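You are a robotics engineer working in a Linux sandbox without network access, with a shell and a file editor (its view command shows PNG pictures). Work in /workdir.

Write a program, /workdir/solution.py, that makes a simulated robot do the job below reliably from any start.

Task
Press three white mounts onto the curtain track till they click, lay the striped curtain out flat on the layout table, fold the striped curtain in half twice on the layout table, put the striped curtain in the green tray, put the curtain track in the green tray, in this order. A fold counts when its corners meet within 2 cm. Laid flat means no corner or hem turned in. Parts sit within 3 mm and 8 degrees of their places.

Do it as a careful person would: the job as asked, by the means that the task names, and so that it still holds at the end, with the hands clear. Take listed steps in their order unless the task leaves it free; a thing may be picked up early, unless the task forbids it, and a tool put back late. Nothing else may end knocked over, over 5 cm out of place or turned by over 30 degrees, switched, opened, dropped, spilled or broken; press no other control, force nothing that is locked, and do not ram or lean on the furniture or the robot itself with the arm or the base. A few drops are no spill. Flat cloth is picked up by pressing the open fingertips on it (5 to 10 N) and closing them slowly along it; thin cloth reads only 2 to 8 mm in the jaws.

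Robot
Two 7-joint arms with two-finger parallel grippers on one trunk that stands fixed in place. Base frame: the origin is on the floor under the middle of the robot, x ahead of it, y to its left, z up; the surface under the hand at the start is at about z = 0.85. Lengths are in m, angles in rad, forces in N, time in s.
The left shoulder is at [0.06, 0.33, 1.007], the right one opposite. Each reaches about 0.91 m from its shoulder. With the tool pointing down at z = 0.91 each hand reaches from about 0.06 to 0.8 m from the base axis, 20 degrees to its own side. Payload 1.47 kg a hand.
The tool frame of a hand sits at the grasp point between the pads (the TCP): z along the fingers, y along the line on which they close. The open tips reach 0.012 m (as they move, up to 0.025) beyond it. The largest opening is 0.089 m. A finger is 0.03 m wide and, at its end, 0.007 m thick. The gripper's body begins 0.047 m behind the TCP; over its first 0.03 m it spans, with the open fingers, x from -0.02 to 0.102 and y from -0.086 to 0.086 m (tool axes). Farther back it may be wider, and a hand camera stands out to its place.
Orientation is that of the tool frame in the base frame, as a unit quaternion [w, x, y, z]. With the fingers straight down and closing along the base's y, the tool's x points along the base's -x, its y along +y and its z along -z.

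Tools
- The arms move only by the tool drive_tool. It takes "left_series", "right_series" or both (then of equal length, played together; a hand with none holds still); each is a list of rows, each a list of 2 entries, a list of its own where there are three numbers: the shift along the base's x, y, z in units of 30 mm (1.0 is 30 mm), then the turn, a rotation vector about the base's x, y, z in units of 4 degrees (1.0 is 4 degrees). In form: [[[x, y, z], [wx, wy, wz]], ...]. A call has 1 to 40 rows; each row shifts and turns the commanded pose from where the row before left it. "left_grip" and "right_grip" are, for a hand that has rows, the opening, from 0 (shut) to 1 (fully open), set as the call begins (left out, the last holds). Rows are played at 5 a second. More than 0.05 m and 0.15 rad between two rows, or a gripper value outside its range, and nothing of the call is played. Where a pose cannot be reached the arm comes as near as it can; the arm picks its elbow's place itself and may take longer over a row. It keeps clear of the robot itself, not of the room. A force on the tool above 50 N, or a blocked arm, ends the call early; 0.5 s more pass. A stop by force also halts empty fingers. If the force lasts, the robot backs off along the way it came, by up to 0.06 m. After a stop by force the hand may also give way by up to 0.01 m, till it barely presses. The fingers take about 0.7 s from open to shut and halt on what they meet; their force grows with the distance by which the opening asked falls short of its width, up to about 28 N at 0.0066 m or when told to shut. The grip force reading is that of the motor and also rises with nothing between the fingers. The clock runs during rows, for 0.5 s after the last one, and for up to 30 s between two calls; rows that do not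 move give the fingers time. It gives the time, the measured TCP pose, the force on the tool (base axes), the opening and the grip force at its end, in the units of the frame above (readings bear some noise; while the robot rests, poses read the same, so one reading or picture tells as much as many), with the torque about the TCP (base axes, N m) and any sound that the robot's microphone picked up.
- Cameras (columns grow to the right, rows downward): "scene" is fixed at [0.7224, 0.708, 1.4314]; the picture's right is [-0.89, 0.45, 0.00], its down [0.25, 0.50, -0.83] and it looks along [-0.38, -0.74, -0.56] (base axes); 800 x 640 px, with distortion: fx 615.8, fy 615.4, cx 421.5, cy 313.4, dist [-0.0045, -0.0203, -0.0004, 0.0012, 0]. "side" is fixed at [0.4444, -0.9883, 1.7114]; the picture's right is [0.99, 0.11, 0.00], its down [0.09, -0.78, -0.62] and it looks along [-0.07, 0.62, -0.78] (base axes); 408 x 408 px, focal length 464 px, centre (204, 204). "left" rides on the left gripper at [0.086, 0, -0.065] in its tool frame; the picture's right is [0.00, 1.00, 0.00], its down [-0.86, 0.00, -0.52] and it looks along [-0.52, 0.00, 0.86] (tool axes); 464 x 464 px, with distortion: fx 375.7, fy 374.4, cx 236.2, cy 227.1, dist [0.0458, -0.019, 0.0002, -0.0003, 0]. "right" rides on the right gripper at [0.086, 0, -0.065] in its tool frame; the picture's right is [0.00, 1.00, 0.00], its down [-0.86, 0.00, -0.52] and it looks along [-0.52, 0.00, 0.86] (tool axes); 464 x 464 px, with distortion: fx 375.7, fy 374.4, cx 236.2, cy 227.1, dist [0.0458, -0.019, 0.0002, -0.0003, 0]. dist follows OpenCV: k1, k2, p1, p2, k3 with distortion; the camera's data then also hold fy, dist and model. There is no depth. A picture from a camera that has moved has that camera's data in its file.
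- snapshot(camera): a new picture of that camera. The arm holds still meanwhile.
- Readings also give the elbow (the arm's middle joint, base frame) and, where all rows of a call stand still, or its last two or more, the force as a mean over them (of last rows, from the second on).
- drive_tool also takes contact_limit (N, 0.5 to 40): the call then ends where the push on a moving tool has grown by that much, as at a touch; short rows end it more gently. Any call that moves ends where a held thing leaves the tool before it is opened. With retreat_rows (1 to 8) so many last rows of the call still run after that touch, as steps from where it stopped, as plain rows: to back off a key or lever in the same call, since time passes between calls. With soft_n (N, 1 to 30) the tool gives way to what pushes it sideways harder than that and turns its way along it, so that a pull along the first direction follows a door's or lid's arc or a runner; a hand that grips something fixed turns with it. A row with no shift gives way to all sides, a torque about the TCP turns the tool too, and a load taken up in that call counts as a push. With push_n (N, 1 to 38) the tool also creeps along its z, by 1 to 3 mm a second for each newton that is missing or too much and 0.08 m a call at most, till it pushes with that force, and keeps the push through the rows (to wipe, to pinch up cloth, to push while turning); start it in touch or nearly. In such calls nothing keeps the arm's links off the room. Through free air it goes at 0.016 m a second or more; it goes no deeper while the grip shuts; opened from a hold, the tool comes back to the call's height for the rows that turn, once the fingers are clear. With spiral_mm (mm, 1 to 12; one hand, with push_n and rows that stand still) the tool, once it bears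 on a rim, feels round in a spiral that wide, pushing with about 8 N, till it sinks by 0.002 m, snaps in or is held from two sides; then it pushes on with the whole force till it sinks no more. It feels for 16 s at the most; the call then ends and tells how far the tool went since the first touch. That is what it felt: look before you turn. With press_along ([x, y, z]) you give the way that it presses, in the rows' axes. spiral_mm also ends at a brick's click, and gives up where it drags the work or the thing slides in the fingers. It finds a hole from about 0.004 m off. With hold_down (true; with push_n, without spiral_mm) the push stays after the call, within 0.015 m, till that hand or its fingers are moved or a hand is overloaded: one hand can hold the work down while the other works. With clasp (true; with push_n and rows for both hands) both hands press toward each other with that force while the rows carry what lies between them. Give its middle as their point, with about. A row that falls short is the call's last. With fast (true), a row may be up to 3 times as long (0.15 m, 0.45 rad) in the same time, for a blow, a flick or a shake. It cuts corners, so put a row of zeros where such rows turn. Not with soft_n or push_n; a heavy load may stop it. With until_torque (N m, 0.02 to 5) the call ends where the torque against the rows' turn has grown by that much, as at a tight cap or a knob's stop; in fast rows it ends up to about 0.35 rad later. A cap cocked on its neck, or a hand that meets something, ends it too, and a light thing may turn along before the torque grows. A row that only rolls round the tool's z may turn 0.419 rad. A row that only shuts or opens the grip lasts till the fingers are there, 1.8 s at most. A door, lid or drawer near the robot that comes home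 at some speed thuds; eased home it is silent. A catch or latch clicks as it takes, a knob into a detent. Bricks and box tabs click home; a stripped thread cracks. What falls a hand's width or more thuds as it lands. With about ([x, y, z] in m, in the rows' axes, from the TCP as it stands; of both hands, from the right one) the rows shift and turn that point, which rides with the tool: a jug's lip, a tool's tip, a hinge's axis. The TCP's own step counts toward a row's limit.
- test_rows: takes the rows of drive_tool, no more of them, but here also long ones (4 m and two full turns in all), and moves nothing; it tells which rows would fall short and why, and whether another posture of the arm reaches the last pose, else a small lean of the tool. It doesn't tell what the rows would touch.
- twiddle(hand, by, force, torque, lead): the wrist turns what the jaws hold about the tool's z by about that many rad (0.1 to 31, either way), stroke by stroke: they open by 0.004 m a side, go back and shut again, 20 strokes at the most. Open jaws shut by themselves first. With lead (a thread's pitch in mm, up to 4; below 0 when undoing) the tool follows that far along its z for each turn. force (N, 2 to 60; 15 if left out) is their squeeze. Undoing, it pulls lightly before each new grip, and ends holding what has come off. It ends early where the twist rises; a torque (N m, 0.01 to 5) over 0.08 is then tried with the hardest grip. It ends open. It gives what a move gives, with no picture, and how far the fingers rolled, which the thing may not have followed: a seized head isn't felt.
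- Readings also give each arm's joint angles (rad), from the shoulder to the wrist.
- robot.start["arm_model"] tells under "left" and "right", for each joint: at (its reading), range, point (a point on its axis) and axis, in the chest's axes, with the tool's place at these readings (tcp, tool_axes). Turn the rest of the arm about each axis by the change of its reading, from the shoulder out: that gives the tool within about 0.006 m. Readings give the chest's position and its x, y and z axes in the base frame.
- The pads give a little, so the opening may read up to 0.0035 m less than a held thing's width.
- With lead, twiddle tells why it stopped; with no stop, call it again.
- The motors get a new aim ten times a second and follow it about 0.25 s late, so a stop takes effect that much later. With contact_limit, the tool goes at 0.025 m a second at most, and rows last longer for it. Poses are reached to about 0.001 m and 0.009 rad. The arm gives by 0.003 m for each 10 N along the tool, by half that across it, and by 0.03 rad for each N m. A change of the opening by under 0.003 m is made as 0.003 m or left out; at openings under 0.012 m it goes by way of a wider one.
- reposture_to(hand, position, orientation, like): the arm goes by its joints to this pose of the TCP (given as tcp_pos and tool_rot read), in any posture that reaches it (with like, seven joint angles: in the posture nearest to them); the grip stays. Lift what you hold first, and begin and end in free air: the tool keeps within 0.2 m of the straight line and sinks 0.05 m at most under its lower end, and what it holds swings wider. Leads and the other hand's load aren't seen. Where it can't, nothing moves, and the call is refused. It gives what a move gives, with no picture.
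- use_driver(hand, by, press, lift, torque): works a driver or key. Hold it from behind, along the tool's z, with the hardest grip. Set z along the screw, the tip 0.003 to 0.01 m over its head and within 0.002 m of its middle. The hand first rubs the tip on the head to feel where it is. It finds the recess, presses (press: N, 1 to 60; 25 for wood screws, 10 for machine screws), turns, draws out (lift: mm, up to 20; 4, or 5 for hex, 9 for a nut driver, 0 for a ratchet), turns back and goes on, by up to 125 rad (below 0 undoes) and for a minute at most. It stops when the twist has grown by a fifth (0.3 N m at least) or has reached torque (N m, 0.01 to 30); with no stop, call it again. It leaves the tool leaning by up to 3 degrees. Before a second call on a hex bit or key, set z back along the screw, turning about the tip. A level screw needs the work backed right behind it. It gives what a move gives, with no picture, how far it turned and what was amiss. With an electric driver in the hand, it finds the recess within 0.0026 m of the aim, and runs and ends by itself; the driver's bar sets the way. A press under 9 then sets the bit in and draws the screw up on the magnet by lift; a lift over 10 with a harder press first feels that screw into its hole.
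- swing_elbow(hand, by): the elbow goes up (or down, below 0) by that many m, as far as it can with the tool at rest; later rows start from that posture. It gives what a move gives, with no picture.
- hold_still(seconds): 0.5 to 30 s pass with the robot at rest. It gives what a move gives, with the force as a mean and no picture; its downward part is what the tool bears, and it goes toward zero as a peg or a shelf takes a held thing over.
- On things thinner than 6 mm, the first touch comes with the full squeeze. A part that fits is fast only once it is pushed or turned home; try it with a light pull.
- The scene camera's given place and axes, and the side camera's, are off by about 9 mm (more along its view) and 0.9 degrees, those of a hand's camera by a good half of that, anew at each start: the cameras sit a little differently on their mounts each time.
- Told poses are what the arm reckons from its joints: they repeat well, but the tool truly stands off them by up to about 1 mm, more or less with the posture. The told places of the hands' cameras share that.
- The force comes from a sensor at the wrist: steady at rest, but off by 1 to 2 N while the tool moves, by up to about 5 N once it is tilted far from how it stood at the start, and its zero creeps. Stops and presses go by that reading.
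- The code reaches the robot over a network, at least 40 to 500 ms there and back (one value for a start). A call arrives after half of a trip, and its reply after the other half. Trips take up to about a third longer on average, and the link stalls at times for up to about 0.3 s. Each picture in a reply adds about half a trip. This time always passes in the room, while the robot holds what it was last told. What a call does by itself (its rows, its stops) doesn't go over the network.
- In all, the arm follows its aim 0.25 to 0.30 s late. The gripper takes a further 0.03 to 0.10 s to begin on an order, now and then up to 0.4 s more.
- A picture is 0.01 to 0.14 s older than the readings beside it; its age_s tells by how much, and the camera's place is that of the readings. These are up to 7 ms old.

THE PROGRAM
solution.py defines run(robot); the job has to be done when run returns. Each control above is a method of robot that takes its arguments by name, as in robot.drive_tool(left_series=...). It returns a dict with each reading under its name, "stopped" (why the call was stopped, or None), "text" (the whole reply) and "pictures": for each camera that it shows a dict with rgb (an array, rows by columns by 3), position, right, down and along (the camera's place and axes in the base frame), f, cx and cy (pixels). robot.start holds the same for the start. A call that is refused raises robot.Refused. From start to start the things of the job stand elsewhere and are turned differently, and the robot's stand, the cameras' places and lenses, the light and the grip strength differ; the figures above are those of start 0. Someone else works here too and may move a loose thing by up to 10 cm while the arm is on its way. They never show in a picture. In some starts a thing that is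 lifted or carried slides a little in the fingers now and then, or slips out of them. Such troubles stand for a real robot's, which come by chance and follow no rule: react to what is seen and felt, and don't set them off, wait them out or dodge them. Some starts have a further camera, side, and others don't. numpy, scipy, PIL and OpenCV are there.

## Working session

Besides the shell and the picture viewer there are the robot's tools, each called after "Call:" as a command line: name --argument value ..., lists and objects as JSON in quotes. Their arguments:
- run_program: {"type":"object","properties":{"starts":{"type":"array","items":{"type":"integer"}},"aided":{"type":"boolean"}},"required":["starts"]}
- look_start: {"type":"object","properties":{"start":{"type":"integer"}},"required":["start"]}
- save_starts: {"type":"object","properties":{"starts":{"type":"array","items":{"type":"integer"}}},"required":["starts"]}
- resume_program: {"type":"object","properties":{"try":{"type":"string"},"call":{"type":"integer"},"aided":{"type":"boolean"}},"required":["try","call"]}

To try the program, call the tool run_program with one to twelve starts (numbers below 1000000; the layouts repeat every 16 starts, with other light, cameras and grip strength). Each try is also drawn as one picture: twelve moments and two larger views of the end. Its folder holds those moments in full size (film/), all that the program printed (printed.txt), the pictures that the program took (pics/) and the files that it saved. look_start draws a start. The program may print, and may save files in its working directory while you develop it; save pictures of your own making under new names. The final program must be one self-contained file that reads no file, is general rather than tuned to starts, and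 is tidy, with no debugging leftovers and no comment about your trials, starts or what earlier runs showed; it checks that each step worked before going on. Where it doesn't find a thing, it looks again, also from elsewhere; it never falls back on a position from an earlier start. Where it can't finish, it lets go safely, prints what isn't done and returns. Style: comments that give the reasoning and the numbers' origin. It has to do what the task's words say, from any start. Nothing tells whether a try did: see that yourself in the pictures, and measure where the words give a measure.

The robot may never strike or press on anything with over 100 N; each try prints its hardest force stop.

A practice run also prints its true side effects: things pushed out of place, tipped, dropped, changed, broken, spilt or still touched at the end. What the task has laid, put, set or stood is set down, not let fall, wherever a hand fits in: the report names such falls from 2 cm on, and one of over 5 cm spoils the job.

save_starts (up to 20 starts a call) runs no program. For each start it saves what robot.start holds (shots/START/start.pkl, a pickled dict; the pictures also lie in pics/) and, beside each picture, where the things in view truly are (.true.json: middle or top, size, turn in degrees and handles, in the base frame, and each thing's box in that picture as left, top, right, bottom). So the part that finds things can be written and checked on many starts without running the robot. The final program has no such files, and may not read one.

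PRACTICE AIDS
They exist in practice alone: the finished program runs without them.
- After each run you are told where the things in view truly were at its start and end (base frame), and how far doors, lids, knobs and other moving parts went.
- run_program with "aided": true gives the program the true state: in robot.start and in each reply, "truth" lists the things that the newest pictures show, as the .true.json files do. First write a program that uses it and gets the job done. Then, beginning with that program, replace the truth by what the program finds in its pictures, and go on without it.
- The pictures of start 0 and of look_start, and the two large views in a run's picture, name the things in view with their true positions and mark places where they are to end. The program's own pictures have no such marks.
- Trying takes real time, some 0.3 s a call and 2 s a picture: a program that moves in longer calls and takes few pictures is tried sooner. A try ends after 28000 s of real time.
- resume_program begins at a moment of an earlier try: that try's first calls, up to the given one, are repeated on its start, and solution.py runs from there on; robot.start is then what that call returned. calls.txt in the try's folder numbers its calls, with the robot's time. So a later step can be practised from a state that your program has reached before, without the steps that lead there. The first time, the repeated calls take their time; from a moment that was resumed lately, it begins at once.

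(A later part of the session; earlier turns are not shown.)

```bash
cd /workdir; cat prog/40_cloth.py prog/50_arms.py
```

```text
# ---------------------------------------------------------------------------------- seeing the curtain

FOLDED_SIZE = ([0.407, 0.326], [0.33, 0.205], [0.207, 0.168])     # outlines after 0, 1 and 2 folds


def orange(plan):
    """Body and hem of the striped curtain. Glare takes the hem's (red, yellow) down to
    (0.2, -0.07); the red swatch reads (0.6, -0.17)."""
    return plan.opened((plan.red > 0.16) & (plan.yellow > 0.4 * plan.red - 0.22), 0.003)


def line_through(points):
    middle = points.mean(0)
    direction = np.linalg.svd(points - middle, full_matrices=False)[2][0]
    return middle, direction * np.sign(direction @ (points[-1] - points[0]) + 1e-12)


def crossing(a, b):
    """Where two lines (point, direction) meet."""
    return a[0] + a[1] * ((b[0] - a[0]) @ normal(b[1])) / (a[1] @ normal(b[1]) + 1e-12)


@dataclass
class Corner:
    """A real corner of the curtain, with the directions in which its two edges leave it."""
    xy: np.ndarray
    edges: list
    tape: int = None        # which of the two edges carries the tape


class Cloth:
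    """The striped curtain from above: orange with cream stripes, a white tape along one edge
    and a dark hem along the other three. An edge that shows neither is a fold."""

    def __init__(self, pictures, near, table):
        self.plan = plan = Plan(pictures, TABLE + 0.002, 0.001, near, (0.42, 0.5))
        # Closing by 20 mm bridges the cream stripes, by 45 mm the tape as well.
        core = largest(plan.closed(orange(plan), 0.02))
        self.found = core.sum() * plan.cell ** 2 > 0.004
        if not self.found:
            return
        close_by = plan.distance(core) < 0.035
        coloured = orange(plan) & close_by
        white = (plan.pale > 0.5) & (plan.grey > 0) & (plan.light > -0.6) & close_by \
            & (plan.closed(coloured, 0.045) | ~table.marked(plan.xy))
        self.tape = plan.opened(plan.closed(white, 0.003), 0.014)   # too wide for a stripe
        # From body to hem the hue, (G - B) / (R - B), drops by 0.09 and the light by 0.3.
        red, blue = np.exp(plan.red + 0.17), np.exp(-plan.yellow - 0.27)
        self.shade = ((1 - blue) / np.maximum(red - blue, 1e-3) / 0.09 + plan.light / 0.3) / 2
        self.coloured = coloured
        # A 3 mm strip of the body shows outside the tape, whose corners the opening has rounded.
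        fringe = (plan.distance(self.tape) < 0.006) & (white | (plan.red > 0.08))
        body = largest(plan.closed(core | coloured | self.tape | fringe, 0.016))
        border = max(cv2.findContours(body.astype(np.uint8), cv2.RETR_EXTERNAL,
                                      cv2.CHAIN_APPROX_NONE)[0], key=len)
        self.body = cv2.fillPoly(np.zeros(body.shape, np.uint8), [border], 1) > 0
        self.tape &= self.body
        self.centre = plan.xy[self.body].mean(0)
        self.whole = plan.distance(~plan.seen)[self.body].min() > 0.003
        # The outline in steps of 1 mm, running anticlockwise.
        points = plan.place(border[:, 0, ::-1])
        if cv2.contourArea(points.astype(np.float32), oriented=True) < 0:
            points = points[::-1]
        run = np.cumsum(norm(points - np.roll(points, 1, 0)))
        self.outline = np.stack([np.interp(np.arange(0, run[-1], 0.001), run, c) for c in points.T], -1)
        # Where the tape lies on paint, white on white, the outline is a guess.
        self.sure = plan.sample(plan.distance(plan.opened((plan.pale > 0.5) & table.marked(plan.xy) & ~self.body, 0.008)),
                                self.outline) > 0.006
        self.sure |= plan.sample(plan.distance(plan.opened(coloured, 0.008)), self.outline) < 0.003

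    def stretch(self, start, first, last):
        """Outline points from `first` to `last` mm on from the point numbered `start`."""
        return self.outline[(start + np.linspace(first, last, abs(last - first) + 1).astype(int))
                            % len(self.outline)]

    def trim(self, start, way, inward):
        """'tape' or 'hem' if the outline shows that from this point on, else None. The hem is
        14 to 21 mm wide and the tape runs from 3 to 28 mm inside the edge."""
        def band(image, first, last, depths):
            return self.plan.sample(image, self.stretch(start, first * way, last * way)
                                    + np.array(depths)[:, None, None] * inward)

        if band(self.tape, 10, 48, [0.013]).mean() > 0.7:
            return 'tape'
        hem, body = (32, 48, [0.005, 0.007, 0.009]), (32, 62, np.arange(0.025, 0.045, 0.002))
        plain = band(self.coloured, *body) > 0.9        # between the stripes
        if band(self.coloured, *hem).mean() > 0.7 and plain.mean() > 0.15 \
                and np.median(band(self.shade, *body)[plain]) - np.median(band(self.shade, *hem)) > 0.55:
            return 'hem'
        return None

    def corners(self):
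        """The curtain's real corners on the outline: about square, with hem or tape on both edges."""
        ahead, behind = (np.roll(self.outline, n, 0) - self.outline for n in (-30, 30))
        angle = np.arctan2(ahead[:, 0] * behind[:, 1] - ahead[:, 1] * behind[:, 0],
                           (ahead * behind).sum(1)) % (2 * PI)
        sharpest = np.min([np.roll(angle, n) for n in range(-20, 21)], 0)
        found = []
        for i in np.flatnonzero((angle == sharpest) & (angle < 2.1) & (angle > 1.0)):
            lines = [line_through(self.stretch(i, 5 * way, 36 * way)) for way in (1, -1)]
            xy, edges = crossing(*lines), [line[1] for line in lines]
            if norm(xy - self.outline[i]) > 0.012 or abs(edges[0] @ edges[1]) > 0.45:
                continue
            trims = [self.trim(i, 1, normal(edges[0])), self.trim(i, -1, -normal(edges[1]))]
            if None not in trims and 'hem' in trims:
                found.append(Corner(xy, edges, trims.index('tape') if 'tape' in trims else None))
        return found

    def tape_ends(self):
        """Points on the visible tape 15 mm from its two ends, the right one first."""
        points = self.plan.xy[self.tape]
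        if len(points) < 200:
            return None
        middle, direction = line_through(points)
        along = (points - middle) @ direction * np.sign(direction[1] + 1e-9)
        ends = [points[abs(along - limit) < 0.03] for limit in (along.min(), along.max())]
        return [end[norm(end - np.median(end, axis=0)).argmin()] for end in ends]

    def quadrangle(self):
        """The corners, anticlockwise, of four straight sides fitted to the outline, and the
        outline's largest distance from those sides."""
        outline = self.outline[self.sure]
        box = cv2.boxPoints(cv2.minAreaRect(outline.astype(np.float32))).astype(float)
        box = box[np.argsort([heading(c - box.mean(0)) for c in box])]
        for _ in range(2):
            sides = [(a, (b - a) / norm(b - a)) for a, b in zip(box, np.roll(box, -1, 0))]
            off = np.array([abs((outline - a) @ normal(d)) for a, d in sides])
            own = [outline[off.argmin(0) == k] for k in range(4)]
            if min(map(len, own)) < 20:
                return box, np.inf
            lines = [line_through(points) for points in own]
            box = np.array([crossing(lines[k - 1], lines[k]) for k in range(4)])
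        return box, off.min(0).max()

    def flaw(self, folds=0):
        """How far, in m, the outline is from that of the curtain lying flat, folded that often.
        A corner that is turned in by 2 cm leaves the outline 1 cm inside the straight sides."""
        box, ragged = self.quadrangle()
        sides = norm(np.roll(box, -1, 0) - box)
        size = np.roll(FOLDED_SIZE[folds] * 2, int(sides[1] + sides[3] > sides[0] + sides[2]))
        skew = abs(norm(box[0] - box[2]) - norm(box[1] - box[3])) / 2
        return max(abs(sides - size).max(), skew, 1.5 * ragged) if self.whole else np.inf

    def spread(self):
        """The share of the curtain's area that its outline covers."""
        return self.body.sum() * self.plan.cell ** 2 / (CLOTH_LONG * CLOTH_SHORT)


def find_corner(picture, guess, table):
    """Where the two edges of a partly hidden corner meet, or None if they do not show. The
    tip itself may curl, so the edges are taken from 2 to 7 cm away from it."""
    plan = Plan([picture], TABLE + 0.003, 0.001, guess.xy, 0.17)
    paint = (plan.pale > 0.4) & table.marked(plan.xy)
    cloth = orange(plan) | plan.opened(plan.seen & (plan.pale > 0.5) & ~paint, 0.005)
    cloth = largest(plan.closed(cloth, 0.012))
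    xy, steps, depths = guess.xy, np.arange(0.02, 0.07, 0.001), np.arange(-0.06, 0.06, 0.001)
    for _ in range(3):
        lines = []
        for along, inward in (guess.edges, guess.edges[::-1]):
            rays = xy + steps[:, None, None] * along + depths[:, None] * inward
            first = (plan.sample(cloth, rays) > 0.5).argmax(1)
            good = (first > 3) & (plan.sample(plan.seen, rays)[np.arange(len(steps)), first - 4] > 0.5)
            if good.sum() < 12:
                return None
            slope = np.clip(theilslopes(depths[first[good]], steps[good])[0], -0.12, 0.12)
            depth = np.median(depths[first[good]] - slope * steps[good])
            lines.append((xy + depth * inward, along + slope * inward))
        xy = crossing(*lines)
    return xy if norm(xy - guess.xy) < 0.07 else None


class Table:
    """What lies on the table that is no part of the job, from a view of all of it."""

    def __init__(self, pictures):
        self.plan = plan = Plan(pictures, TABLE, 0.002, (0.5, 0), (0.42, 0.8))
        curtain = plan.distance(largest(plan.closed(orange(plan), 0.02)))
        other = plan.seen & ~plan.wood & (curtain > 0.035)
        # The paint spots are flat and at most 5 cm across, so they are in nobody's way.
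        things = plan.opened(other & (plan.grey < 0.1), 0.012) | plan.opened(other, 0.06)
        self.marks = plan.distance(plan.seen & (plan.pale > 0.4) & (curtain > 0.035)) < 0.004
        self.clearance = plan.distance(things)
        self.to_curtain = curtain
        wood = plan.xy[plan.opened(plan.wood, 0.02) & (abs(plan.xy[..., 1]) < 0.3)]
        self.edge = np.percentile(wood[:, 0], 0.5)      # x of the table's near edge

    def marked(self, xy):
        return self.plan.sample(self.marks, xy) > 0.5

    def room(self, xy):
        """The least distance of these points from other things and from the table's edge."""
        return min(self.plan.sample(self.clearance, xy).min(), np.min(xy[..., 0]) - self.edge)


# ---------------------------------------------------------------------------------- moving

PARK = {hand: Pose([0.33, 0.45 * SIDE[hand], 1.1], PI) for hand in HANDS}
CLEAR = 0.965       # TCP height at which the fingertips pass over the heaped curtain (7 cm high)


def overhead(xy, z):
    """The pose whose camera, set at 0.54 rad to the fingers, looks straight down on xy."""
    return Pose([xy[0] - 0.04, xy[1], z], PI, (0.54, 0))


class Arms:
    """The robot, moved by poses instead of rows, with calibrated pictures."""

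    def __init__(self, robot):
        self.robot, self.readings = robot, robot.start
        self.errors = {hand: np.zeros(6) for hand in HANDS}
        self.clicks = 0         # mounts heard to snap on, less those heard to pop off

    def call(self, control, **arguments):
        """Work a control; returns why it was stopped, or None."""
        reply = getattr(self.robot, control)(**arguments)
        for line in reply['text'].splitlines():
            if 'heard:' in line:
                self.clicks += line.count('snap') - line.count('pop')
        self.readings = {**self.readings, **reply}
        return reply['stopped']

    def pose(self, hand):
        p = self.readings[f'{hand}_tcp_pos']
        axes = Rotation.from_quat(np.roll(self.readings[f'{hand}_tool_rot'], -1)).as_matrix()
        slant = max(norm(axes[:2, 2]), 1e-9)
        lean = axes[:2, 2] / slant * math.atan2(slant, -axes[2, 2])
        yaw = -heading((Pose(p, 0, lean).axes().T @ axes)[:, 0])
        # The last joint tells in which turn the yaw lies.
        rough = azimuth(hand, p) + SIDE[hand] * (self.readings[f'{hand}_joint angles'][6] + PI)
        return Pose(p, rough + wrap(yaw - rough), lean)

    def width(self, hand):
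        return self.readings[f'{hand}_grip_width']

    def force(self, hand):
        return np.array(self.readings[f'{hand}_contact_force'])

    def holds(self, hand, least, most):
        return least < self.width(hand) < most and self.readings[f'{hand}_grip_force'] > 12

    def look(self, hand):
        self.call('snapshot', camera=hand)
        return Picture(self.readings['pictures'][hand], self.pose(hand), self.width(hand),
                       self.errors[hand])

    def move(self, paths, opening=None, step=0.04, turn=0.13, rest=0, **options):
        """Lead one or both hands through their poses, in rows of at most `step` and `turn`,
        and add `rest` rows that stand still. Returns why it was stopped, or None."""
        legs = {hand: [self.pose(hand)] + (path if isinstance(path, list) else [path])
                for hand, path in paths.items()}
        rows = {hand: [] for hand in paths}
        for stage in zip(*(zip(poses, poses[1:]) for poses in legs.values())):
            count = math.ceil(max(max(norm(b.p - a.p) / step, 1e-6,
                                      math.hypot(b.yaw - a.yaw, norm(b.lean - a.lean)) / turn)
                                  for a, b in stage))
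            for hand, (a, b) in zip(legs, stage):
                poses = [a.toward(b, i / count) for i in range(count + 1)]
                for old, new in zip(poses, poses[1:]):
                    spin = Rotation.from_matrix(new.axes() @ old.axes().T).as_rotvec(degrees=True)
                    rows[hand].append([((new.p - old.p) / 0.03).tolist(), (spin / 4).tolist()])
        for hand in rows:
            rows[hand] += [[[0, 0, 0], [0, 0, 0]]] * rest
            if opening is not None:
                options[f'{hand}_grip'] = opening / OPEN
        for first in range(0, len(rows[hand]), 40):
            series = {f'{hand}_series': rows[hand][first:first + 40] for hand in rows}
            stopped = self.call('drive_tool', **series, **options)
            if stopped:
                return stopped
        return None

    def stay(self, hands, opening=None, rest=1, **options):
        """Work the jaws or press without moving."""
        return self.move({hand: [] for hand in hands}, opening, rest=rest, **options)

    def arrived(self, goals, within):
        return all(norm(self.pose(hand).p - goal.p) < within
                   and abs(wrap(self.pose(hand).yaw - goal.yaw)) < 0.1 for hand, goal in goals.items())

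    def settle(self, goals, within):
        """Move to the goals and take out what the arms fall short by."""
        for _ in range(3):
            if self.arrived(goals, within):
                break
            self.move(goals, rest=1)
        return self.arrived(goals, within)

    def rise(self, z=CLEAR):
        low = {hand: self.pose(hand).z(z) for hand in HANDS if self.pose(hand).p[2] < z - 0.005}
        if low:
            self.move(low)

    def travel(self, goals, opening=OPEN):
        """Take empty hands up, across and down to their goals; a hand without one makes room."""
        ends = {hand: legal(hand, goals.get(hand, PARK[hand])) for hand in HANDS}
        self.rise()
        self.move({hand: end.z(max(end.p[2], CLEAR)) for hand, end in ends.items()}, opening,
                  step=0.07, turn=0.28, rest=1, fast=True)
        for hand in HANDS:
            self.unwind(hand, ends[hand])
        return self.settle({hand: ends[hand] for hand in goals}, 0.004)

    def unwind(self, hand, pose):
        """Bring the elbow back above the line from shoulder to wrist. Left to itself it drifts
        round the shoulder, till it hangs low over the table or the first joint is at its limit."""
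        if abs(self.readings[f'{hand}_joint angles'][2]) < 1.1:
            return
        # On the way the tool may sink by 0.05 m.
        here, pose = self.pose(hand), pose.z(max(pose.p[2], CLEAR + 0.04))
        if here.p[2] < CLEAR + 0.035:
            self.move({hand: here.z(pose.p[2])})
        turn = azimuth(hand, pose.p)
        try:
            self.call('reposture_to', hand=hand, position=pose.p.tolist(),
                      orientation=np.roll(Rotation.from_matrix(pose.axes()).as_quat(), 1).tolist(),
                      like=[-SIDE[hand] * turn, 0, 0, 1.8, 0, 1.2, SIDE[hand] * (pose.yaw - turn) - PI])
        except self.robot.Refused:
            self.call('swing_elbow', hand=hand, by=0.15)

    def calibrate(self):
        """Look at the bare middle of the table from several sides and heights."""
        shots = [(hand, self.look(hand)) for hand in HANDS]
        for view in (lambda side: Pose([0.5, 0.16 * side, 0.99], 0.0),
                     lambda side: Pose([0.52, 0.16 * side, 0.99], PI),
                     lambda side: overhead((0.52, 0.2 * side), 1.25)):
            self.travel({hand: view(SIDE[hand]) for hand in HANDS})
            shots += [(hand, self.look(hand)) for hand in HANDS]
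        self.errors = camera_errors(shots)

    def survey(self, attempt=0):
        """Three pictures that cover the table; each attempt takes them from other places."""
        x, y = [(0.5, 0.0), (0.58, 0.06), (0.44, -0.06)][attempt % 3]
        left, middle, right = (overhead((x, y + aside), 1.26) for aside in (0.32, 0, -0.32))
        self.travel({'left': left, 'right': middle})
        pictures = [self.look(hand) for hand in HANDS]
        self.travel({'left': left, 'right': right})
        return pictures + [self.look('right')]
```

```bash
cd /workdir; cat prog/60_track.py prog/80_run.py
```

```text
# ---------------------------------------------------------------------------------- track and mounts

LIFT = 0.042        # clears mounts and the tray's rim, yet a slip does no harm
JAWS = 0.042        # opening on the way down to a part: 8 mm of play a side or more
PITCHES = (0, -0.2, 0.2, -0.35, 0.35, -0.5, 0.5)    # tilting the fingers outward adds reach


def fingers(pose, opening=JAWS):
    """Points on the outline of the two fingertips."""
    return pose.drawn_back(-TIP).p[:2] + np.array(
        [side * (opening / 2 + out) * normal(unit(pose.yaw)) + along * FINGER / 2 * unit(pose.yaw)
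         for side in (-1, 1) for out in (-0.006, 0.008) for along in (-1, 0, 1)])


class Scene:
    """Track, mounts and free room, as one survey shows them."""

    def __init__(self, pictures, first=None, mistaken=()):
        self.table = table = Table(pictures)
        self.track = find_track(pictures, (0.55, 0.0), (0.38, 0.65))
        self.loose, self.bare = [], []
        if self.track is None:
            return
        plan, taken = table.plan, list(mistaken)
        for number in (-1, 0, 1):
            if has_mount(pictures, self.track.stud(number)):
                taken.append(self.track.stud(number))
            else:
                self.bare.append(number)
        for picture in pictures:
            for xy in find_mounts([picture], picture.position, 0.34):
                if all(norm(xy - other) > 0.015 for other in taken) and self.track.distance(xy) > 0.013:
                    taken.append(xy)
                    self.loose.append(Mount.resting(xy))
        away = lambda spots: np.min([norm(plan.xy - xy) for xy in spots], 0, initial=1) > 0.026
        cloth = (table.to_curtain == 0) | ((table.to_curtain < 0.035) & ~plan.wood & plan.seen & away(taken))
        self.to_cloth = plan.distance(cloth) - plan.distance(~cloth)
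        # Whatever else is white before anything has been touched is paint.
        self.paint = first.paint if first else \
            (plan.grey > 0.3) & away(taken) & (self.track.distance(plan.xy) > 0.02)
        if len(self.loose) < len(self.bare):
            unknown = (plan.grey > 0.5) & ~self.misleading(plan.xy, plan.xy) & away(taken) \
                & (table.clearance > 0.01) & (self.to_cloth > 0) & (plan.xy[..., 0] > table.edge)
            self.loose += self.toppled(pictures, plan.blurred(unknown, 0.006) > 0.3)

    def painted(self, xy):
        return self.table.plan.sample(self.paint, xy) > 0.5

    def misleading(self, ground, xy):
        return self.painted(ground) | (self.table.plan.sample(self.to_cloth, xy) < -0.01) \
            | (self.track.distance(xy) < TRACK_WIDTH / 2 + 0.001)

    def toppled(self, pictures, unknown):
        """As many mounts as are missing, from among the white patches that nothing explains."""
        fits = []
        for index in cv2.connectedComponentsWithStats(unknown.astype(np.uint8))[3][1:]:
            xy = self.table.plan.place(index[::-1])
            fits.append(max((inspect_mount(picture, xy, self.misleading) for picture in pictures
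                             if abs(picture.position[1] - xy[1]) < 0.27),
                            key=lambda fit: fit[0], default=(0, None)))
        fits.sort(key=lambda fit: -fit[0])
        return [mount for score, mount in fits[:len(self.bare) - len(self.loose)] if score > 0.52]

    def room(self, points, mount=None, track=True):
        """The least distance of the points from anything but that mount (and the track)."""
        gaps = [self.table.room(points), self.table.plan.sample(self.to_cloth, points).min()]
        gaps += [norm(points - other.head[:2]).min() - (0.013 if other.upright() else 0.02)
                 for other in self.loose if other is not mount]
        if track:
            gaps.append(self.track.distance(points).min() - TRACK_WIDTH / 2 - 0.002)
        return min(gaps)

    def way(self, start, end):
        """A point by way of which something carried low gets round the curtain."""
        def cost(via):
            line = np.concatenate([np.linspace(start, via, 20), np.linspace(via, end, 20)])
            gap = self.table.plan.sample(self.to_cloth, line)
            return norm(via - start) + norm(end - via) + np.maximum(0.06 - gap, 0).sum()
        return min([(start + end) / 2] + grid(np.arange(0.4, 0.65, 0.04), np.arange(-0.2, 0.4, 0.04)),
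                   key=cost)


class TrackWork:
    """Everything that is done with the track and its mounts."""

    def __init__(self, arms):
        self.arms = arms
        self.first = None       # the scene before anything was touched
        self.mistaken = []      # spots that looked like a mount only from afar
        self.misses = 0         # grasps in a row that failed; the next is then made another way

    def survey(self):
        """A scene with the track and all three mounts in it, or as many as can be found."""
        scenes = []
        for attempt in range(3):
            scene = Scene(self.arms.survey(attempt), self.first, self.mistaken)
            if scene.track:
                self.first = self.first or scene
                scenes.append(scene)
                if len(scene.loose) >= len(scene.bare):
                    break
        if not scenes:
            raise GiveUp('the track is nowhere to be seen')
        return max(scenes, key=lambda scene: len(scene.loose) - len(scene.bare))

    def fit_mounts(self):
        for _ in range(24):
            scene = self.survey()
            if not scene.bare and self.arms.clicks >= 3:
                return scene
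            if not self.workable(scene.track):
                self.move_track(scene, self.work_place(scene))
            elif not scene.bare:
                self.press_all(scene.track)
            elif scene.loose:
                self.fit_one(scene)
            elif self.mistaken:
                self.mistaken = []
            else:
                CurtainWork(self.arms, scene.table).pull_aside(scene.track)     # it may hide a mount
        raise GiveUp('not all mounts have clicked')

    @staticmethod
    def workable(track, spare=0.008):
        """Whether either hand gets above every stud with its fingers upright."""
        return all(reach_room(hand, Pose(at_height(track.stud(number), 0.93), 0)) > spare
                   for hand in HANDS for number in (-1, 1))

    def work_place(self, scene):
        places = [Track(xy, angle) for xy in grid(np.arange(0.38, 0.6, 0.02), np.arange(-0.12, 0.1, 0.03))
                  for angle in np.arange(0, PI, PI / 12)]
        return max((place for place in places if self.workable(place, 0.02)),
                   key=lambda place: min(scene.room(place.outline(), track=False), 0.06)
                   - 0.01 * norm(place.centre - scene.track.centre))

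    def choose(self, ways, what):
        """The cheapest of these ways, or after misses one further down the list."""
        ways = sorted(ways, key=lambda way: way[0])
        if not ways:
            raise GiveUp(f'{what} is out of reach')
        return ways[3 * self.misses % len(ways)]

    # -- carrying

    def take(self, hand, pose, width, opening=JAWS):
        """Go down round a part and shut the jaws; True if they hold something of that width.
        Cloth that is caught with it does not show in the width, but pulls at the hand."""
        arms = self.arms
        arms.settle({hand: pose.drawn_back(0.035)}, 0.001)
        if not arms.move({hand: pose}, opening, contact_limit=6):
            arms.stay([hand], 0, rest=2)
            if arms.holds(hand, width - 0.002, width + 0.001) and norm(arms.force(hand)[:2]) < 7:
                self.misses = 0
                return True
        self.misses += 1
        self.let_go(hand)
        return False

    def carry(self, hand, path, width):
        """False if the part has slipped out on the way."""
        self.arms.move({hand: path}, step=0.03, rest=1)
        return self.arms.holds(hand, width - 0.003, width + 0.003)

    def put_down(self, hand, pose):
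        """Lower what the hand holds till it stands, let go and lift the hand clear."""
        self.arms.move({hand: pose.up(0.012)})
        self.arms.move({hand: pose.up(-0.008)}, contact_limit=4)
        self.let_go(hand)

    def let_go(self, hand):
        self.arms.stay([hand], min(self.arms.width(hand) + 0.014, JAWS))
        self.arms.move({hand: self.arms.pose(hand).drawn_back(0.05)})

    # -- the track

    @staticmethod
    def track_grasp(centre, offset, yaw, pitch, roll=0.0):
        """A pose across the track, with the lowest corner of a fingertip 3 mm above the table."""
        tip = at_height(centre + offset * unit(yaw), TABLE + 0.0035 + FINGER / 2 * abs(pitch) + 0.016 * abs(roll))
        return Pose(tip, yaw, pitch * unit(yaw) + roll * normal(unit(yaw))).drawn_back(TIP)

    def track_grasps(self, scene, place, floor):
        """All ways (cost, hand, yaw, offset, pitch, roll, pose at the end) to move the track there."""
        # Clear of the studs, and as near the middle as may be, so that it hangs level.
        offsets = [way * offset for offset in (0.038, 0.075, 0.146) for way in (-1, 1)]
        yaws = (scene.track.angle, scene.track.angle + PI)
        for hand, yaw, offset, pitch, roll in product(HANDS, yaws, offsets, PITCHES, (0, -0.15, 0.15)):
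            grasp = legal(hand, self.track_grasp(scene.track.centre, offset, yaw, pitch, roll))
            for turned in (place.angle, place.angle + PI):
                end = legal(hand, self.track_grasp(place.centre, offset, turned, pitch).up(floor - TABLE))
                if feasible(hand, grasp.up(LIFT), end.up(LIFT)):
                    cramped = max(0.01 - scene.room(fingers(grasp), track=False), 0)
                    cost = 10 * abs(offset) + abs(pitch) + 5 * abs(roll) + 100 * cramped \
                        + 0.1 * abs(end.yaw - grasp.yaw)
                    yield cost, hand, yaw, offset, pitch, roll, end

    def move_track(self, scene, place, floor=TABLE):
        """Try once to move the track to a place; the next look tells whether that worked."""
        arms = self.arms
        _, hand, yaw, offset, pitch, roll, end = self.choose(self.track_grasps(scene, place, floor), 'the track')
        grasp = legal(hand, self.track_grasp(scene.track.centre, offset, yaw, pitch, roll))
        arms.travel({hand: grasp.drawn_back(0.08)}, JAWS)
        guess = Track(scene.track.centre + np.clip(offset, -0.075, 0.075) * unit(yaw), yaw)
        stretch = fit_track_edges([arms.look(hand)], guess, 0.022)
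        if stretch is None:
            self.misses += 1
            return
        grasp = grasp.at(grasp.p + at_height(stretch.centre - guess.centre, 0))
        if self.take(hand, grasp, TRACK_WIDTH, 0.032 if roll else JAWS) \
                and self.carry(hand, [grasp.up(LIFT), end.z(grasp.p[2] + LIFT)], TRACK_WIDTH):
            self.put_down(hand, end)

    def park_track(self):
        """Get the finished track out of the curtain's way, beyond the tray; returns the table."""
        for _ in range(8):
            scene = self.fit_mounts()
            if scene.track.outline()[:, 1].max() < -0.23:
                return scene.table
            places = [Track(xy, angle) for xy in grid(np.arange(0.5, 0.75, 0.01), (-0.41,))
                      for angle in (PI / 2 - 0.2, PI / 2, PI / 2 + 0.2)]
            self.move_track(scene, max(places, key=lambda place: -0.01 * place.centre[0]
                                       + min(scene.room(place.outline(), track=False), 0.06)))
        raise GiveUp('the track could not be moved out of the way')

    def into_tray(self, tray):
        """Lay the track along the left wall of the tray, beside the curtain."""
        place = Track(tray.across(0.094), tray.angle)
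        for _ in range(8):
            scene = Scene(look_at_tray(self.arms), self.first)
            if scene.track is None:
                scene = self.survey()
            if tray.holds(scene.track.outline()):
                return
            self.move_track(scene, place, TRAY_FLOOR)
        raise GiveUp('the track is not in the tray')

    # -- mounts

    @staticmethod
    def mount_grasps(scene, mounts):
        """All ways (cost, hand, mount, yaw, pitch, shift, room for the fingers) to take one of these."""
        for mount in mounts:
            yaws, pitches, shifts, best = np.arange(0, 2 * PI, PI / 12), PITCHES, (0, -0.008, 0.008), 0
            if mount.on_side():     # the fingers should point at its foot, to be tilted back later
                yaws, shifts, best = (heading(-mount.axis), heading(mount.axis)), (0,), 0.35
            elif not mount.upright():
                pitches, shifts, best = (0.2,), (0,), 0.2
            for yaw, pitch, shift in product(yaws, pitches, shifts):
                pose = mount.grasp(yaw, pitch, shift)
                room = scene.room(fingers(pose), mount)
                for hand in HANDS:
                    if feasible(hand, pose.up(LIFT)):
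                        cost = 2 * abs(pitch - best) + 40 * abs(shift) + 100 * max(0.012 - room, 0) \
                            + norm(mount.head[:2] - SHOULDER[hand][:2]) - 0.1 * yaw_room(hand, pose) \
                            + 5 * (mount.axis[:2] @ unit(yaw) > 0.5)
                        yield cost, hand, mount, yaw, pitch, shift, room

    def fit_one(self, scene):
        """Try once to fit a mount, or first to stand it where it can be taken upright."""
        arms, mounts = self.arms, scene.loose
        for _ in range(3):
            _, hand, mount, yaw, pitch, shift, room = self.choose(self.mount_grasps(scene, mounts), 'a mount')
            if room < 0.002 and scene.track.distance(mount.head[:2]) < 0.045:
                return self.move_track(scene, self.work_place(scene))
            arms.travel({hand: mount.grasp(yaw, pitch, shift).drawn_back(0.055)}, JAWS)
            score, seen = inspect_mount(arms.look(hand), mount.head, scene.misleading)
            if score < 0.5:
                return self.mistaken.append(mount.head[:2])
            if seen.axis @ mount.axis > 0.9:
                break
            scene.loose[scene.loose.index(mount)], mounts = seen, [seen]
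        else:
            return None
        if seen.on_side():
            yaw += wrap(heading(seen.axis) - heading(mount.axis))
        if not self.take(hand, legal(hand, seen.grasp(yaw, pitch, shift)), MOUNT_HEAD):
            return None
        mount.head, mount.axis, grasp = seen.head, seen.axis, arms.pose(hand)
        if not (seen.upright() and pitch == 0 and self.seat(scene, hand, mount, grasp)) \
                and arms.holds(hand, MOUNT_HEAD - 0.004, MOUNT_HEAD + 0.004):
            self.stand_mount(scene, hand, mount, grasp)
        return None

    def stand_mount(self, scene, hand, mount, grasp):
        """Set the held mount on a free spot where it is easy to take. One that has toppled is
        tilted back by 1 rad or more on the way, and drops onto its foot (or side) from there."""
        here = self.arms.pose(hand)
        behind = np.array([0, 0] if mount.upright() else [0, 0.05, 0.1])[:, None]   # room for the hand
        spot = max(grid(np.arange(0.5, 0.68, 0.02), np.arange(-0.1, 0.3, 0.02) * SIDE[hand]),
                   key=lambda xy: min(scene.room(xy - behind * unit(azimuth(hand, xy)), mount), 0.06)
                   + min(reach_room(hand, Pose(at_height(xy, 0.93), 0)), 0.04)
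                   - 0.02 * norm(xy - here.p[:2]) - 0.03 * scene.painted(ring(xy, 0.015)).mean())
        end = here.at(at_height(spot, grasp.p[2]))
        if mount.axis[:2] @ unit(grasp.yaw) > 0.5:      # could only be taken the wrong way round
            end = replace(end, yaw=azimuth(hand, spot) + SIDE[hand] * PI / 2)
        elif not mount.upright():
            pitch = max(grasp.lean @ unit(grasp.yaw) - ON_SIDE, -1.0)
            end = pitched(Mount.resting(spot).head, azimuth(hand, spot) + PI, pitch, norm(mount.head - grasp.p))
        end = legal(hand, end)
        if self.carry(hand, [here.z(grasp.p[2] + LIFT), end.up(LIFT)], MOUNT_HEAD):
            self.put_down(hand, end)

    def seat(self, scene, hand, mount, grasp):
        """Put the held mount on a bare stud and press it; False if the hand still has it."""
        arms, track = self.arms, scene.track
        # The jaws centre the mount between them; along their width it stays where it stood.
        offset = (grasp.p - mount.head)[:2] @ unit(grasp.yaw)
        below_tcp = grasp.p[2] - TABLE - MOUNT_HEIGHT
        dot = find_held_mount(arms.look(hand), below_tcp, abs(offset) + 0.005)
        # Hover across the track and 25 mm past the stud, so that the camera sees it.
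        hovers = [(number, legal(hand, Pose(at_height(track.stud(number) + (0.025 + offset) * unit(yaw),
                                                      grasp.p[2] + LIFT), yaw)))
                  for number in scene.bare for yaw in (track.angle - PI / 2, track.angle + PI / 2)]
        number, hover = max(hovers, key=lambda way: min(yaw_room(hand, way[1]), 0.8)
                            + min(reach_room(hand, way[1]), 0.02) * 30
                            - 0.05 * abs(way[1].yaw - grasp.yaw))
        via = grasp.toward(hover, 0.5).at(at_height(scene.way(grasp.p[:2], hover.p[:2]), hover.p[2]))
        if not (self.carry(hand, [grasp.up(LIFT), via, hover], MOUNT_HEAD) and arms.settle({hand: hover}, 0.003)):
            return False
        picture = arms.look(hand)
        stud, dot_now = find_stud(picture, track, number), find_held_mount(picture, below_tcp, 0.02)
        # If the mount has slid in the jaws, one picture cannot tell which way.
        slid = dot is not None and (dot_now is None or norm(dot_now - dot) > 0.0035)
        if stud is None or slid:
            return False
        home = hover.at(at_height(stud + offset * unit(hover.yaw), grasp.p[2] + TRACK_TOP - TABLE))
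        start = home.up(STUD_HEIGHT + 0.003)
        arms.move({hand: [home.z(hover.p[2]), start]}, rest=1)
        arms.settle({hand: start}, 0.0004)
        if not (arms.arrived({hand: start}, 0.0015) and self.press(hand, home)):
            return False
        self.let_go(hand)
        return True

    def press(self, hand, home):
        """Press the held mount till it clicks; True if it has gone down over the stud."""
        arms, clicks = self.arms, self.arms.clicks
        down = lambda: arms.pose(hand).p[2] < home.p[2] + 0.003
        arms.move({hand: home.up(0.001)}, contact_limit=4)
        if not down():      # it bears on the stud's top or chamfer
            arms.stay([hand], push_n=25, spiral_mm=4)
        for force in (25, 35):
            if arms.clicks == clicks and down():
                arms.stay([hand], rest=5, push_n=force)
        return arms.holds(hand, MOUNT_HEAD - 0.004, MOUNT_HEAD + 0.004) and (arms.clicks > clicks or down())

    def press_all(self, track):
        """Press the mounts that sit on the studs with shut fingertips till all have clicked."""
        arms = self.arms
        for number in (-1, 0, 1):
            if arms.clicks < 3:
                hand = 'left' if track.stud(number)[1] > 0 else 'right'
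                top = Pose(at_height(track.stud(number), TRACK_TOP + MOUNT_HEIGHT + TIP), PI)
                arms.travel({hand: top.up(0.015)}, 0)
                arms.move({hand: legal(hand, top)}, contact_limit=4)
                arms.stay([hand], rest=5, push_n=30)
        arms.clicks = max(arms.clicks, 3)       # what takes 30 N without a sound is home already


def look_at_tray(arms):
    arms.travel({'right': overhead((0.48, -0.46), 1.3)})
    return [arms.look('right')]


# ---------------------------------------------------------------------------------- the job

def run(robot):
    arms = Arms(robot)
    try:
        arms.calibrate()
        track = TrackWork(arms)
        curtain = CurtainWork(arms, track.park_track())
        place = curtain.into_tray(curtain.fold_twice(curtain.lay_flat()))
        track.into_tray(place)
        print('Done.')
    except GiveUp as trouble:
        print(f'Not done: {trouble}.')
    arms.travel({})
```

```bash
cd /workdir/dev; cat var13.py wrap.py build.sh; cat t31.py mock.py; cat tr.py folds.py f2.py
```

```text
# lay variants and mirrored folding; real track stage first
class Late(Exception): pass
def close(self, cloth, z):
    self.arms.travel({'left': overhead((cloth.centre[0] - 0.03, cloth.centre[1]), z)}); self.arms.look('left')
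def well_folded(self, cloth, folds):
    log('> checked', folds); close(self, cloth, 1.15 if folds == 1 else 1.07)
    t = [t for t in PROXY.truth or [] if t['name'] == 'striped curtain']
    if t:
        c = np.array(t[0]['own_corners']); g = [int(1000 * norm(c[i] - c[j])) for i in range(4) for j in range(i) if norm(c[i] - c[j]) < 0.12]
        print(f'F{folds} {g}', end='; '); log('FOLD', folds, g)
    return cloth.flaw(folds) < 0.05
CurtainWork.well_folded = well_folded
_call = Arms.call
def call(self, *a, **k):
    if PROXY.clock > LIMIT: raise Late()
    return _call(self, *a, **k)
Arms.call = call
LIMIT = 400
def lay_flat(self):
    lays = 0
    for attempt in range(5):
        cloth = self.look()
        if lays: print('flaw %.3f' % cloth.flaw(), end='; ')
        if cloth.flaw() < (0.013 if lays < 2 else 0.025) and any(self.fold_holds(cloth)): return cloth
        ways = list(self.lay_holds(cloth))
        if not self.handled: self.drag(cloth)
        elif ways and lays < 3: self.lay(min(ways, key=lambda hold: hold.cost)); lays += 1
        else: break
    raise GiveUp('not flat')
CurtainWork.lay_flat = lay_flat
VAR = {}
for k, n in enumerate([0, 1, 2, 4, 6, 8, 9, 10, 11, 12, 5, 15]):
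    VAR[n] = [(0.01, 0.04, 'plain'), (0.018, 0.045, 'pat'), (0.027, 0.04, 'spread'), (0.012, 0.04, 'spread')][k % 4] + (k < 8, 1 if (k + k // 4) % 2 else -1)
def run(robot):
    global LAY_BITE, LAY_OPEN, LAY_END, COMB, WAY, LIMIT
    LAY_BITE, LAY_OPEN, LAY_END, COMB, WAY = VAR[START]; print(VAR[START], end=' ')
    arms = Arms(robot); arms.calibrate(); work = TrackWork(arms)
    try:
        curtain = CurtainWork(arms, work.park_track()); print('parked at %d;' % PROXY.clock, end=' '); LIMIT = PROXY.clock + 260
        cloth, ok = curtain.fold_twice(); print('t%d' % PROXY.clock)
    except GiveUp as t: print('Not done', t)
    except Late: return print('late')


# ======================= DEV WRAPPER (not part of the final program)
import os, time, traceback, builtins, functools
_LOG = open('log.txt', 'w')
START = int(os.getcwd().split('start')[-1]) if 'start' in os.getcwd() else 0
def log(*a):
    _LOG.write(' '.join(str(x) for x in a) + '\n'); _LOG.flush()
np.set_printoptions(precision=4, suppress=True, legacy='1.25')
class _Proxy:
    def __init__(s, r): s.r = r; s.start = r.start; s.Refused = r.Refused; s.n = 0; s.clock = r.start.get('clock', 0); s.truth = r.start.get('truth')
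    def __getattr__(s, name):
        def f(**kw):
            t = time.time(); r = getattr(s.r, name)(**kw); s.n += 1
            opts = {k: (round(v, 2) if isinstance(v, float) else v) for k, v in kw.items() if not k.endswith('series') and k not in ('position', 'orientation', 'like')}
            rows = [f'{k[0]}{len(v)}' for k, v in kw.items() if k.endswith('series')]
            extra = [l[:150] for l in r['text'].split('\n') if not l.startswith(('left', 'right', 'chest', 'clock', 'taken', 'stopped'))]
            line = f'[{s.n} {name[:5]} {" ".join(rows)} {opts} t={r.get("clock", s.clock):.0f} real {time.time() - t:.0f}] {(r["stopped"] or "")[:90]} {" ".join(extra)}'
            s.clock = r.get('clock', s.clock)
            if 'left_tcp_pos' in r:
                for h in HANDS:
                    if r[h + '_tcp_pos'][2] < 0.96 or r[h + '_grip_force'] > 5 or r['stopped']:
                        line += f' | {h[0]} {r[h + "_tcp_pos"]} F{r[h + "_contact_force"]} w{r[h + "_grip_width"]} gf{r[h + "_grip_force"]}'
            log(line)
            if 'left_elbow' in r and name != 'snapshot': log('   J', *[f"{h[0]} {np.round(r[h + '_joint angles'], 1).tolist()} e{np.round(r[h + '_elbow'], 2).tolist()}" for h in HANDS])
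            if r.get('truth'):
                s.truth = r['truth']
                for t in r['truth']:
                    if t['name'] == 'striped curtain': log('   T curtain', t['own_corners'], 'top', t['top_z'], 'open', t['lies_open'])
                log('   T', *[f"{t['name'][-5:]} {t['centre']} y{t.get('yaw')} t{t.get('tilt')};" for t in r['truth'] if t['name'] in ('track mount', 'curtain track')])
            return r
        return f
def _trace(cls, *names):
    for name in names:
        def deco(fn, name=name):
            @functools.wraps(fn)
            def g(*a, **k):
                log('>', name, *[x for x in a[1:] if isinstance(x, (str, int, float, Pose, Track))]); r = fn(*a, **k)
                if isinstance(r, (bool, Track, np.ndarray, tuple)) or cls is None: log('<', name, r)
                if isinstance(r, Scene): log('< scene', r.track, 'loose', [(m.head[:2].round(4).tolist(), *([] if m.upright() else [m.axis.round(2).tolist()])) for m in r.loose], 'bare', r.bare, 'edge', r.table.edge)
                if isinstance(r, Cloth):
                    q = r.quadrangle(); log('< cloth', 'flaw %.3f' % r.flaw(), 'rag %.3f' % q[1], 'box', q[0].round(3).tolist(), 'corners', [(c.xy.round(3).tolist(), c.tape) for c in r.corners()])
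                return r
            return g
        if cls is None: globals()[name] = deco(globals()[name])
        elif hasattr(cls, name): setattr(cls, name, deco(getattr(cls, name)))
def resumed(robot, name):
    import pickle
    errors, d = pickle.load(open(f'/workdir/runs/{name}/state.pkl', 'rb'))
    table = Table.__new__(Table); table.__dict__.update(d); table.plan = Plan.__new__(Plan); table.plan.__dict__.update(d['plan'])
    arms = Arms(robot); arms.errors = errors; arms.clicks = 3
    if 'left_tcp_pos' not in arms.readings: arms.call('hold_still', seconds=0.5)
    return arms, table
def counter():
    n = int(open('/workdir/dev/counter').read()); open('/workdir/dev/counter', 'w').write(str(n + 1)); return n
def see(arms, text=''):
    arms.call('snapshot', camera='scene')
    for t in arms.readings.get('truth') or []:
        if t['name'] == 'striped curtain': 
            c = np.array(t['own_corners']); print(text, (c * 1000).round().astype(int).tolist(), t['top_z'], t['lies_open'], 'gaps', [int(1000 * norm(c[i] - c[j])) for i in range(4) for j in range(i) if norm(c[i] - c[j]) < 0.1]); return c
#VARIANTS
_trace(TrackWork, 'survey', 'move_track', 'take', 'fit_one', 'stand_mount', 'seat', 'press', 'press_all', 'into_tray', 'right_mount')
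_trace(CurtainWork, 'look', 'pinch', 'drag', 'lay', 'fold', 'spread', 'tow', 'shake_out', 'pull_aside', 'lay_flat', 'unfold')
_trace(None, 'find_stud', 'find_held_mount', 'find_tray', 'find_corner')
_run = run
def run(robot):
    global PROXY
    PROXY = _Proxy(robot)
    try: _run(PROXY)
    except Exception: log(traceback.format_exc()); print(traceback.format_exc()[-300:])
    log('END cpu', time.process_time())
#!/bin/bash
# usage: build.sh [variant file]
cd /workdir
python3 - "$1" <<'PY'
import sys, glob
s = ''.join(open(f).read() for f in sorted(glob.glob('prog/*.py')))
w = open('dev/wrap.py').read().replace('#VARIANTS', open(sys.argv[1]).read() if sys.argv[1] else '')
open('solution.py', 'w').write(s + w)
compile(s + w, 'solution.py', 'exec')
PY
python3 -m pyflakes solution.py 2>/dev/null | head
from mock import *
import mock
find = mock.find_corner; mock.__dict__['find_corner'] = lambda *a: None
import off; off.__dict__['find_corner'] = lambda *a: None
W, c, e = cloth_at('59.0:134'); print(e['curtain'][:, :2].tolist()); ways = list(W.lay_holds(c)); print([(h.cost, h.turns, h.insets().round(3).tolist()) for h in ways]); W.lay(ways[0])
W, c, e = cloth_at('59.0:148'); print(e['curtain'][:, :2].tolist()); ways = list(W.fold_holds(c, 0)); print([(h.cost, h.turns, h.insets().round(3).tolist()) for h in ways]); W.fold(ways[0], 0)
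class C:
    def quadrangle(s): return np.array([[0.24, -0.163], [0.445, -0.163], [0.445, 0.163], [0.24, 0.163]]), 0
ways = list(W.fold_holds(C(), 1)); print([(h.cost, h.turns, h.insets().round(3).tolist()) for h in ways]); W.fold(min(ways, key=lambda h: h.cost), 0.04)
from t21 import *
class Mock(Arms):
    def __init__(s): s.P = {h: legal(h, PARK[h]) for h in HANDS}; s.w = dict.fromkeys(HANDS, OPEN); s.pics = []; s.say = True
    def pose(s, h): return s.P[h]
    def width(s, h): return max(s.w[h], 0.002)
    def unwind(s, *a): pass
    def look(s, h): return s.pics.pop(0) if s.pics else s.pic
    def move(s, paths, opening=None, **k):
        n = max(len(p) if isinstance(p, list) else 1 for p in paths.values())
        for i in range(n):
            t = ''
            for h, p in paths.items():
                p = p[i] if isinstance(p, list) else p; s.P[h] = p
                t += f' {h[0]} {(p.p * 1000).round().astype(int).tolist()} yaw {p.yaw:.2f} room {yaw_room(h, p):.2f} {reach_room(h, p):.3f}' + (' ILLEGAL' if abs(legal(h, p).yaw - p.yaw) > 1 else '') + (' lean' if norm(p.lean) else '')
            if s.say: print(t, '' if opening is None else round(opening, 3))
        for h in paths:
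            if opening is not None: s.w[h] = opening
def cloth_at(spec):
    run, n = spec.split(':'); a, b = run.split('.'); run = f'{int(a):03d}_start{b}'; e = {e['n']: e for e in events(run)}[int(n)]; p = epic(e); T = table_of(run)
    arms = Mock(); arms.pic = p; W = CurtainWork(arms, T); c = Cloth([p], e['curtain'][:, :2].mean(0), T); W.near = c.centre
    return W, c, e
# one-line story of the track stage
import sys, re, glob
for r in sorted(glob.glob(f'/workdir/runs/{sys.argv[1]}_start*'), key=lambda r: int(r.split('start')[-1])):
    o = []; n = 0
    for l in open(r + '/log.txt'):
        m = re.match(r'\[(\d+) ', l)
        if m:
            n = int(m.group(1))
            if 'left the tool' in l: o.append('SLIP')
            if 'blocked' in l: o.append('BLOCK')
            if 'heard' in l: o.append('(' + re.search(r'heard: *(?:a )?(\w+ ?\w*)', l).group(1).strip() + ')')
            if 'spiral' in l: o.append('sp')
        if l.startswith('> lay_flat'): o.append('|')
        if '|' in o and not l.startswith(('> into_tray', '> move_track', '< take', '> press_all')): continue
        for k, v in (('> move_track', f'{n}mv'), ('> fit_one', f'{n}fit'), ('> stand_mount', 'stand'), ('< take False', 'MISS'), ('< seat False', 'NOSEAT'), ('> press_all', 'PRESSALL'), ('> pull_aside', 'PULL'), ('< find_stud None', 'nostud'), ('< find_held_mount None', 'nodot')):
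            if l.startswith(k): o.append(v)
    print(r.split('start')[-1], ' '.join(o))
# corners after each fold, in the frame of the piece: u along the second fold's motion, v away from the first crease
from off import *
for r in runs(sys.argv[1]):
    L = open(f'/workdir/runs/{r}/log.txt').read().split('\n'); c = None; box = None
    for l in L:
        if 'T curtain' in l: c = np.array(ast.literal_eval(l[l.index('[['):l.index(']]') + 2]))
        if l.startswith('[') : n = l.split()[0][1:]
        if l.startswith('< cloth'): box = np.array(ast.literal_eval(l[l.index('[['):l.index(']]') + 2]))
        if l.startswith('FOLD'):
            k = int(l.split()[1]); m = box.mean(0)
            if k == 1:
                s = box[1] - box[0] if norm(box[1] - box[0]) > norm(box[2] - box[1]) else box[2] - box[1]
                u = s / norm(s) * np.sign(s[1]); v = normal(u) * np.sign(normal(u) @ (c[:, :2].mean(0) - m))
                order = np.array(sorted(range(4), key=lambda i: ((c[i, :2] - m) @ u < 0, c[i, 2] * (1 if (c[i, :2] - m) @ u > 0 else -1))))
            o = c[order[0], :2]
            print(r.split('start')[-1], n, 'F%d' % k, 'L1..L4 =', order.tolist(), ' '.join('(%d,%d,z%d)' % (1000 * (q[:2] - o) @ u, 1000 * (q[:2] - o) @ v, 1000 * (q[2] - TABLE)) for q in c[order]))
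# trace of the true corners during a stage: f2.py stage run.start ...
import sys, re, ast, numpy as np
stage = sys.argv[1]
for spec in sys.argv[2:]:
    a, b = spec.split('.'); on = False; print('==', spec)
    for l in open(f'/workdir/runs/{int(a):03d}_start{b}/log.txt'):
        if l.split()[:2] == ['>', stage]: on = True
        elif l.startswith('> look'): on = False
        if not on: continue
        m = re.match(r'\[(\d+) \w+ ([^{]*)(\{.*?\})', l)
        if m:
            hands = re.findall(r'\| ([lr]) (\[[^\]]*\]) F(\[[^\]]*\]) w([\d.]+)', l)
            cur = m.group(1) + ' ' + ' '.join(f'{h}{(np.array(ast.literal_eval(p)) * 1000 - (0, 0, 875)).round().astype(int).tolist()} w{float(w) * 1000:.1f}' for h, p, F, w in hands) + (' STOP' if 'stopped' in l else '')
        if l.startswith('   T curtain'):
            c = np.array(ast.literal_eval(l[l.index('[['):l.index(']]') + 2])); print(cur.replace(', ', ' '), '|', str((c * 1000 - (0, 0, 850)).round().astype(int).tolist()).replace(', ', ' '))
```

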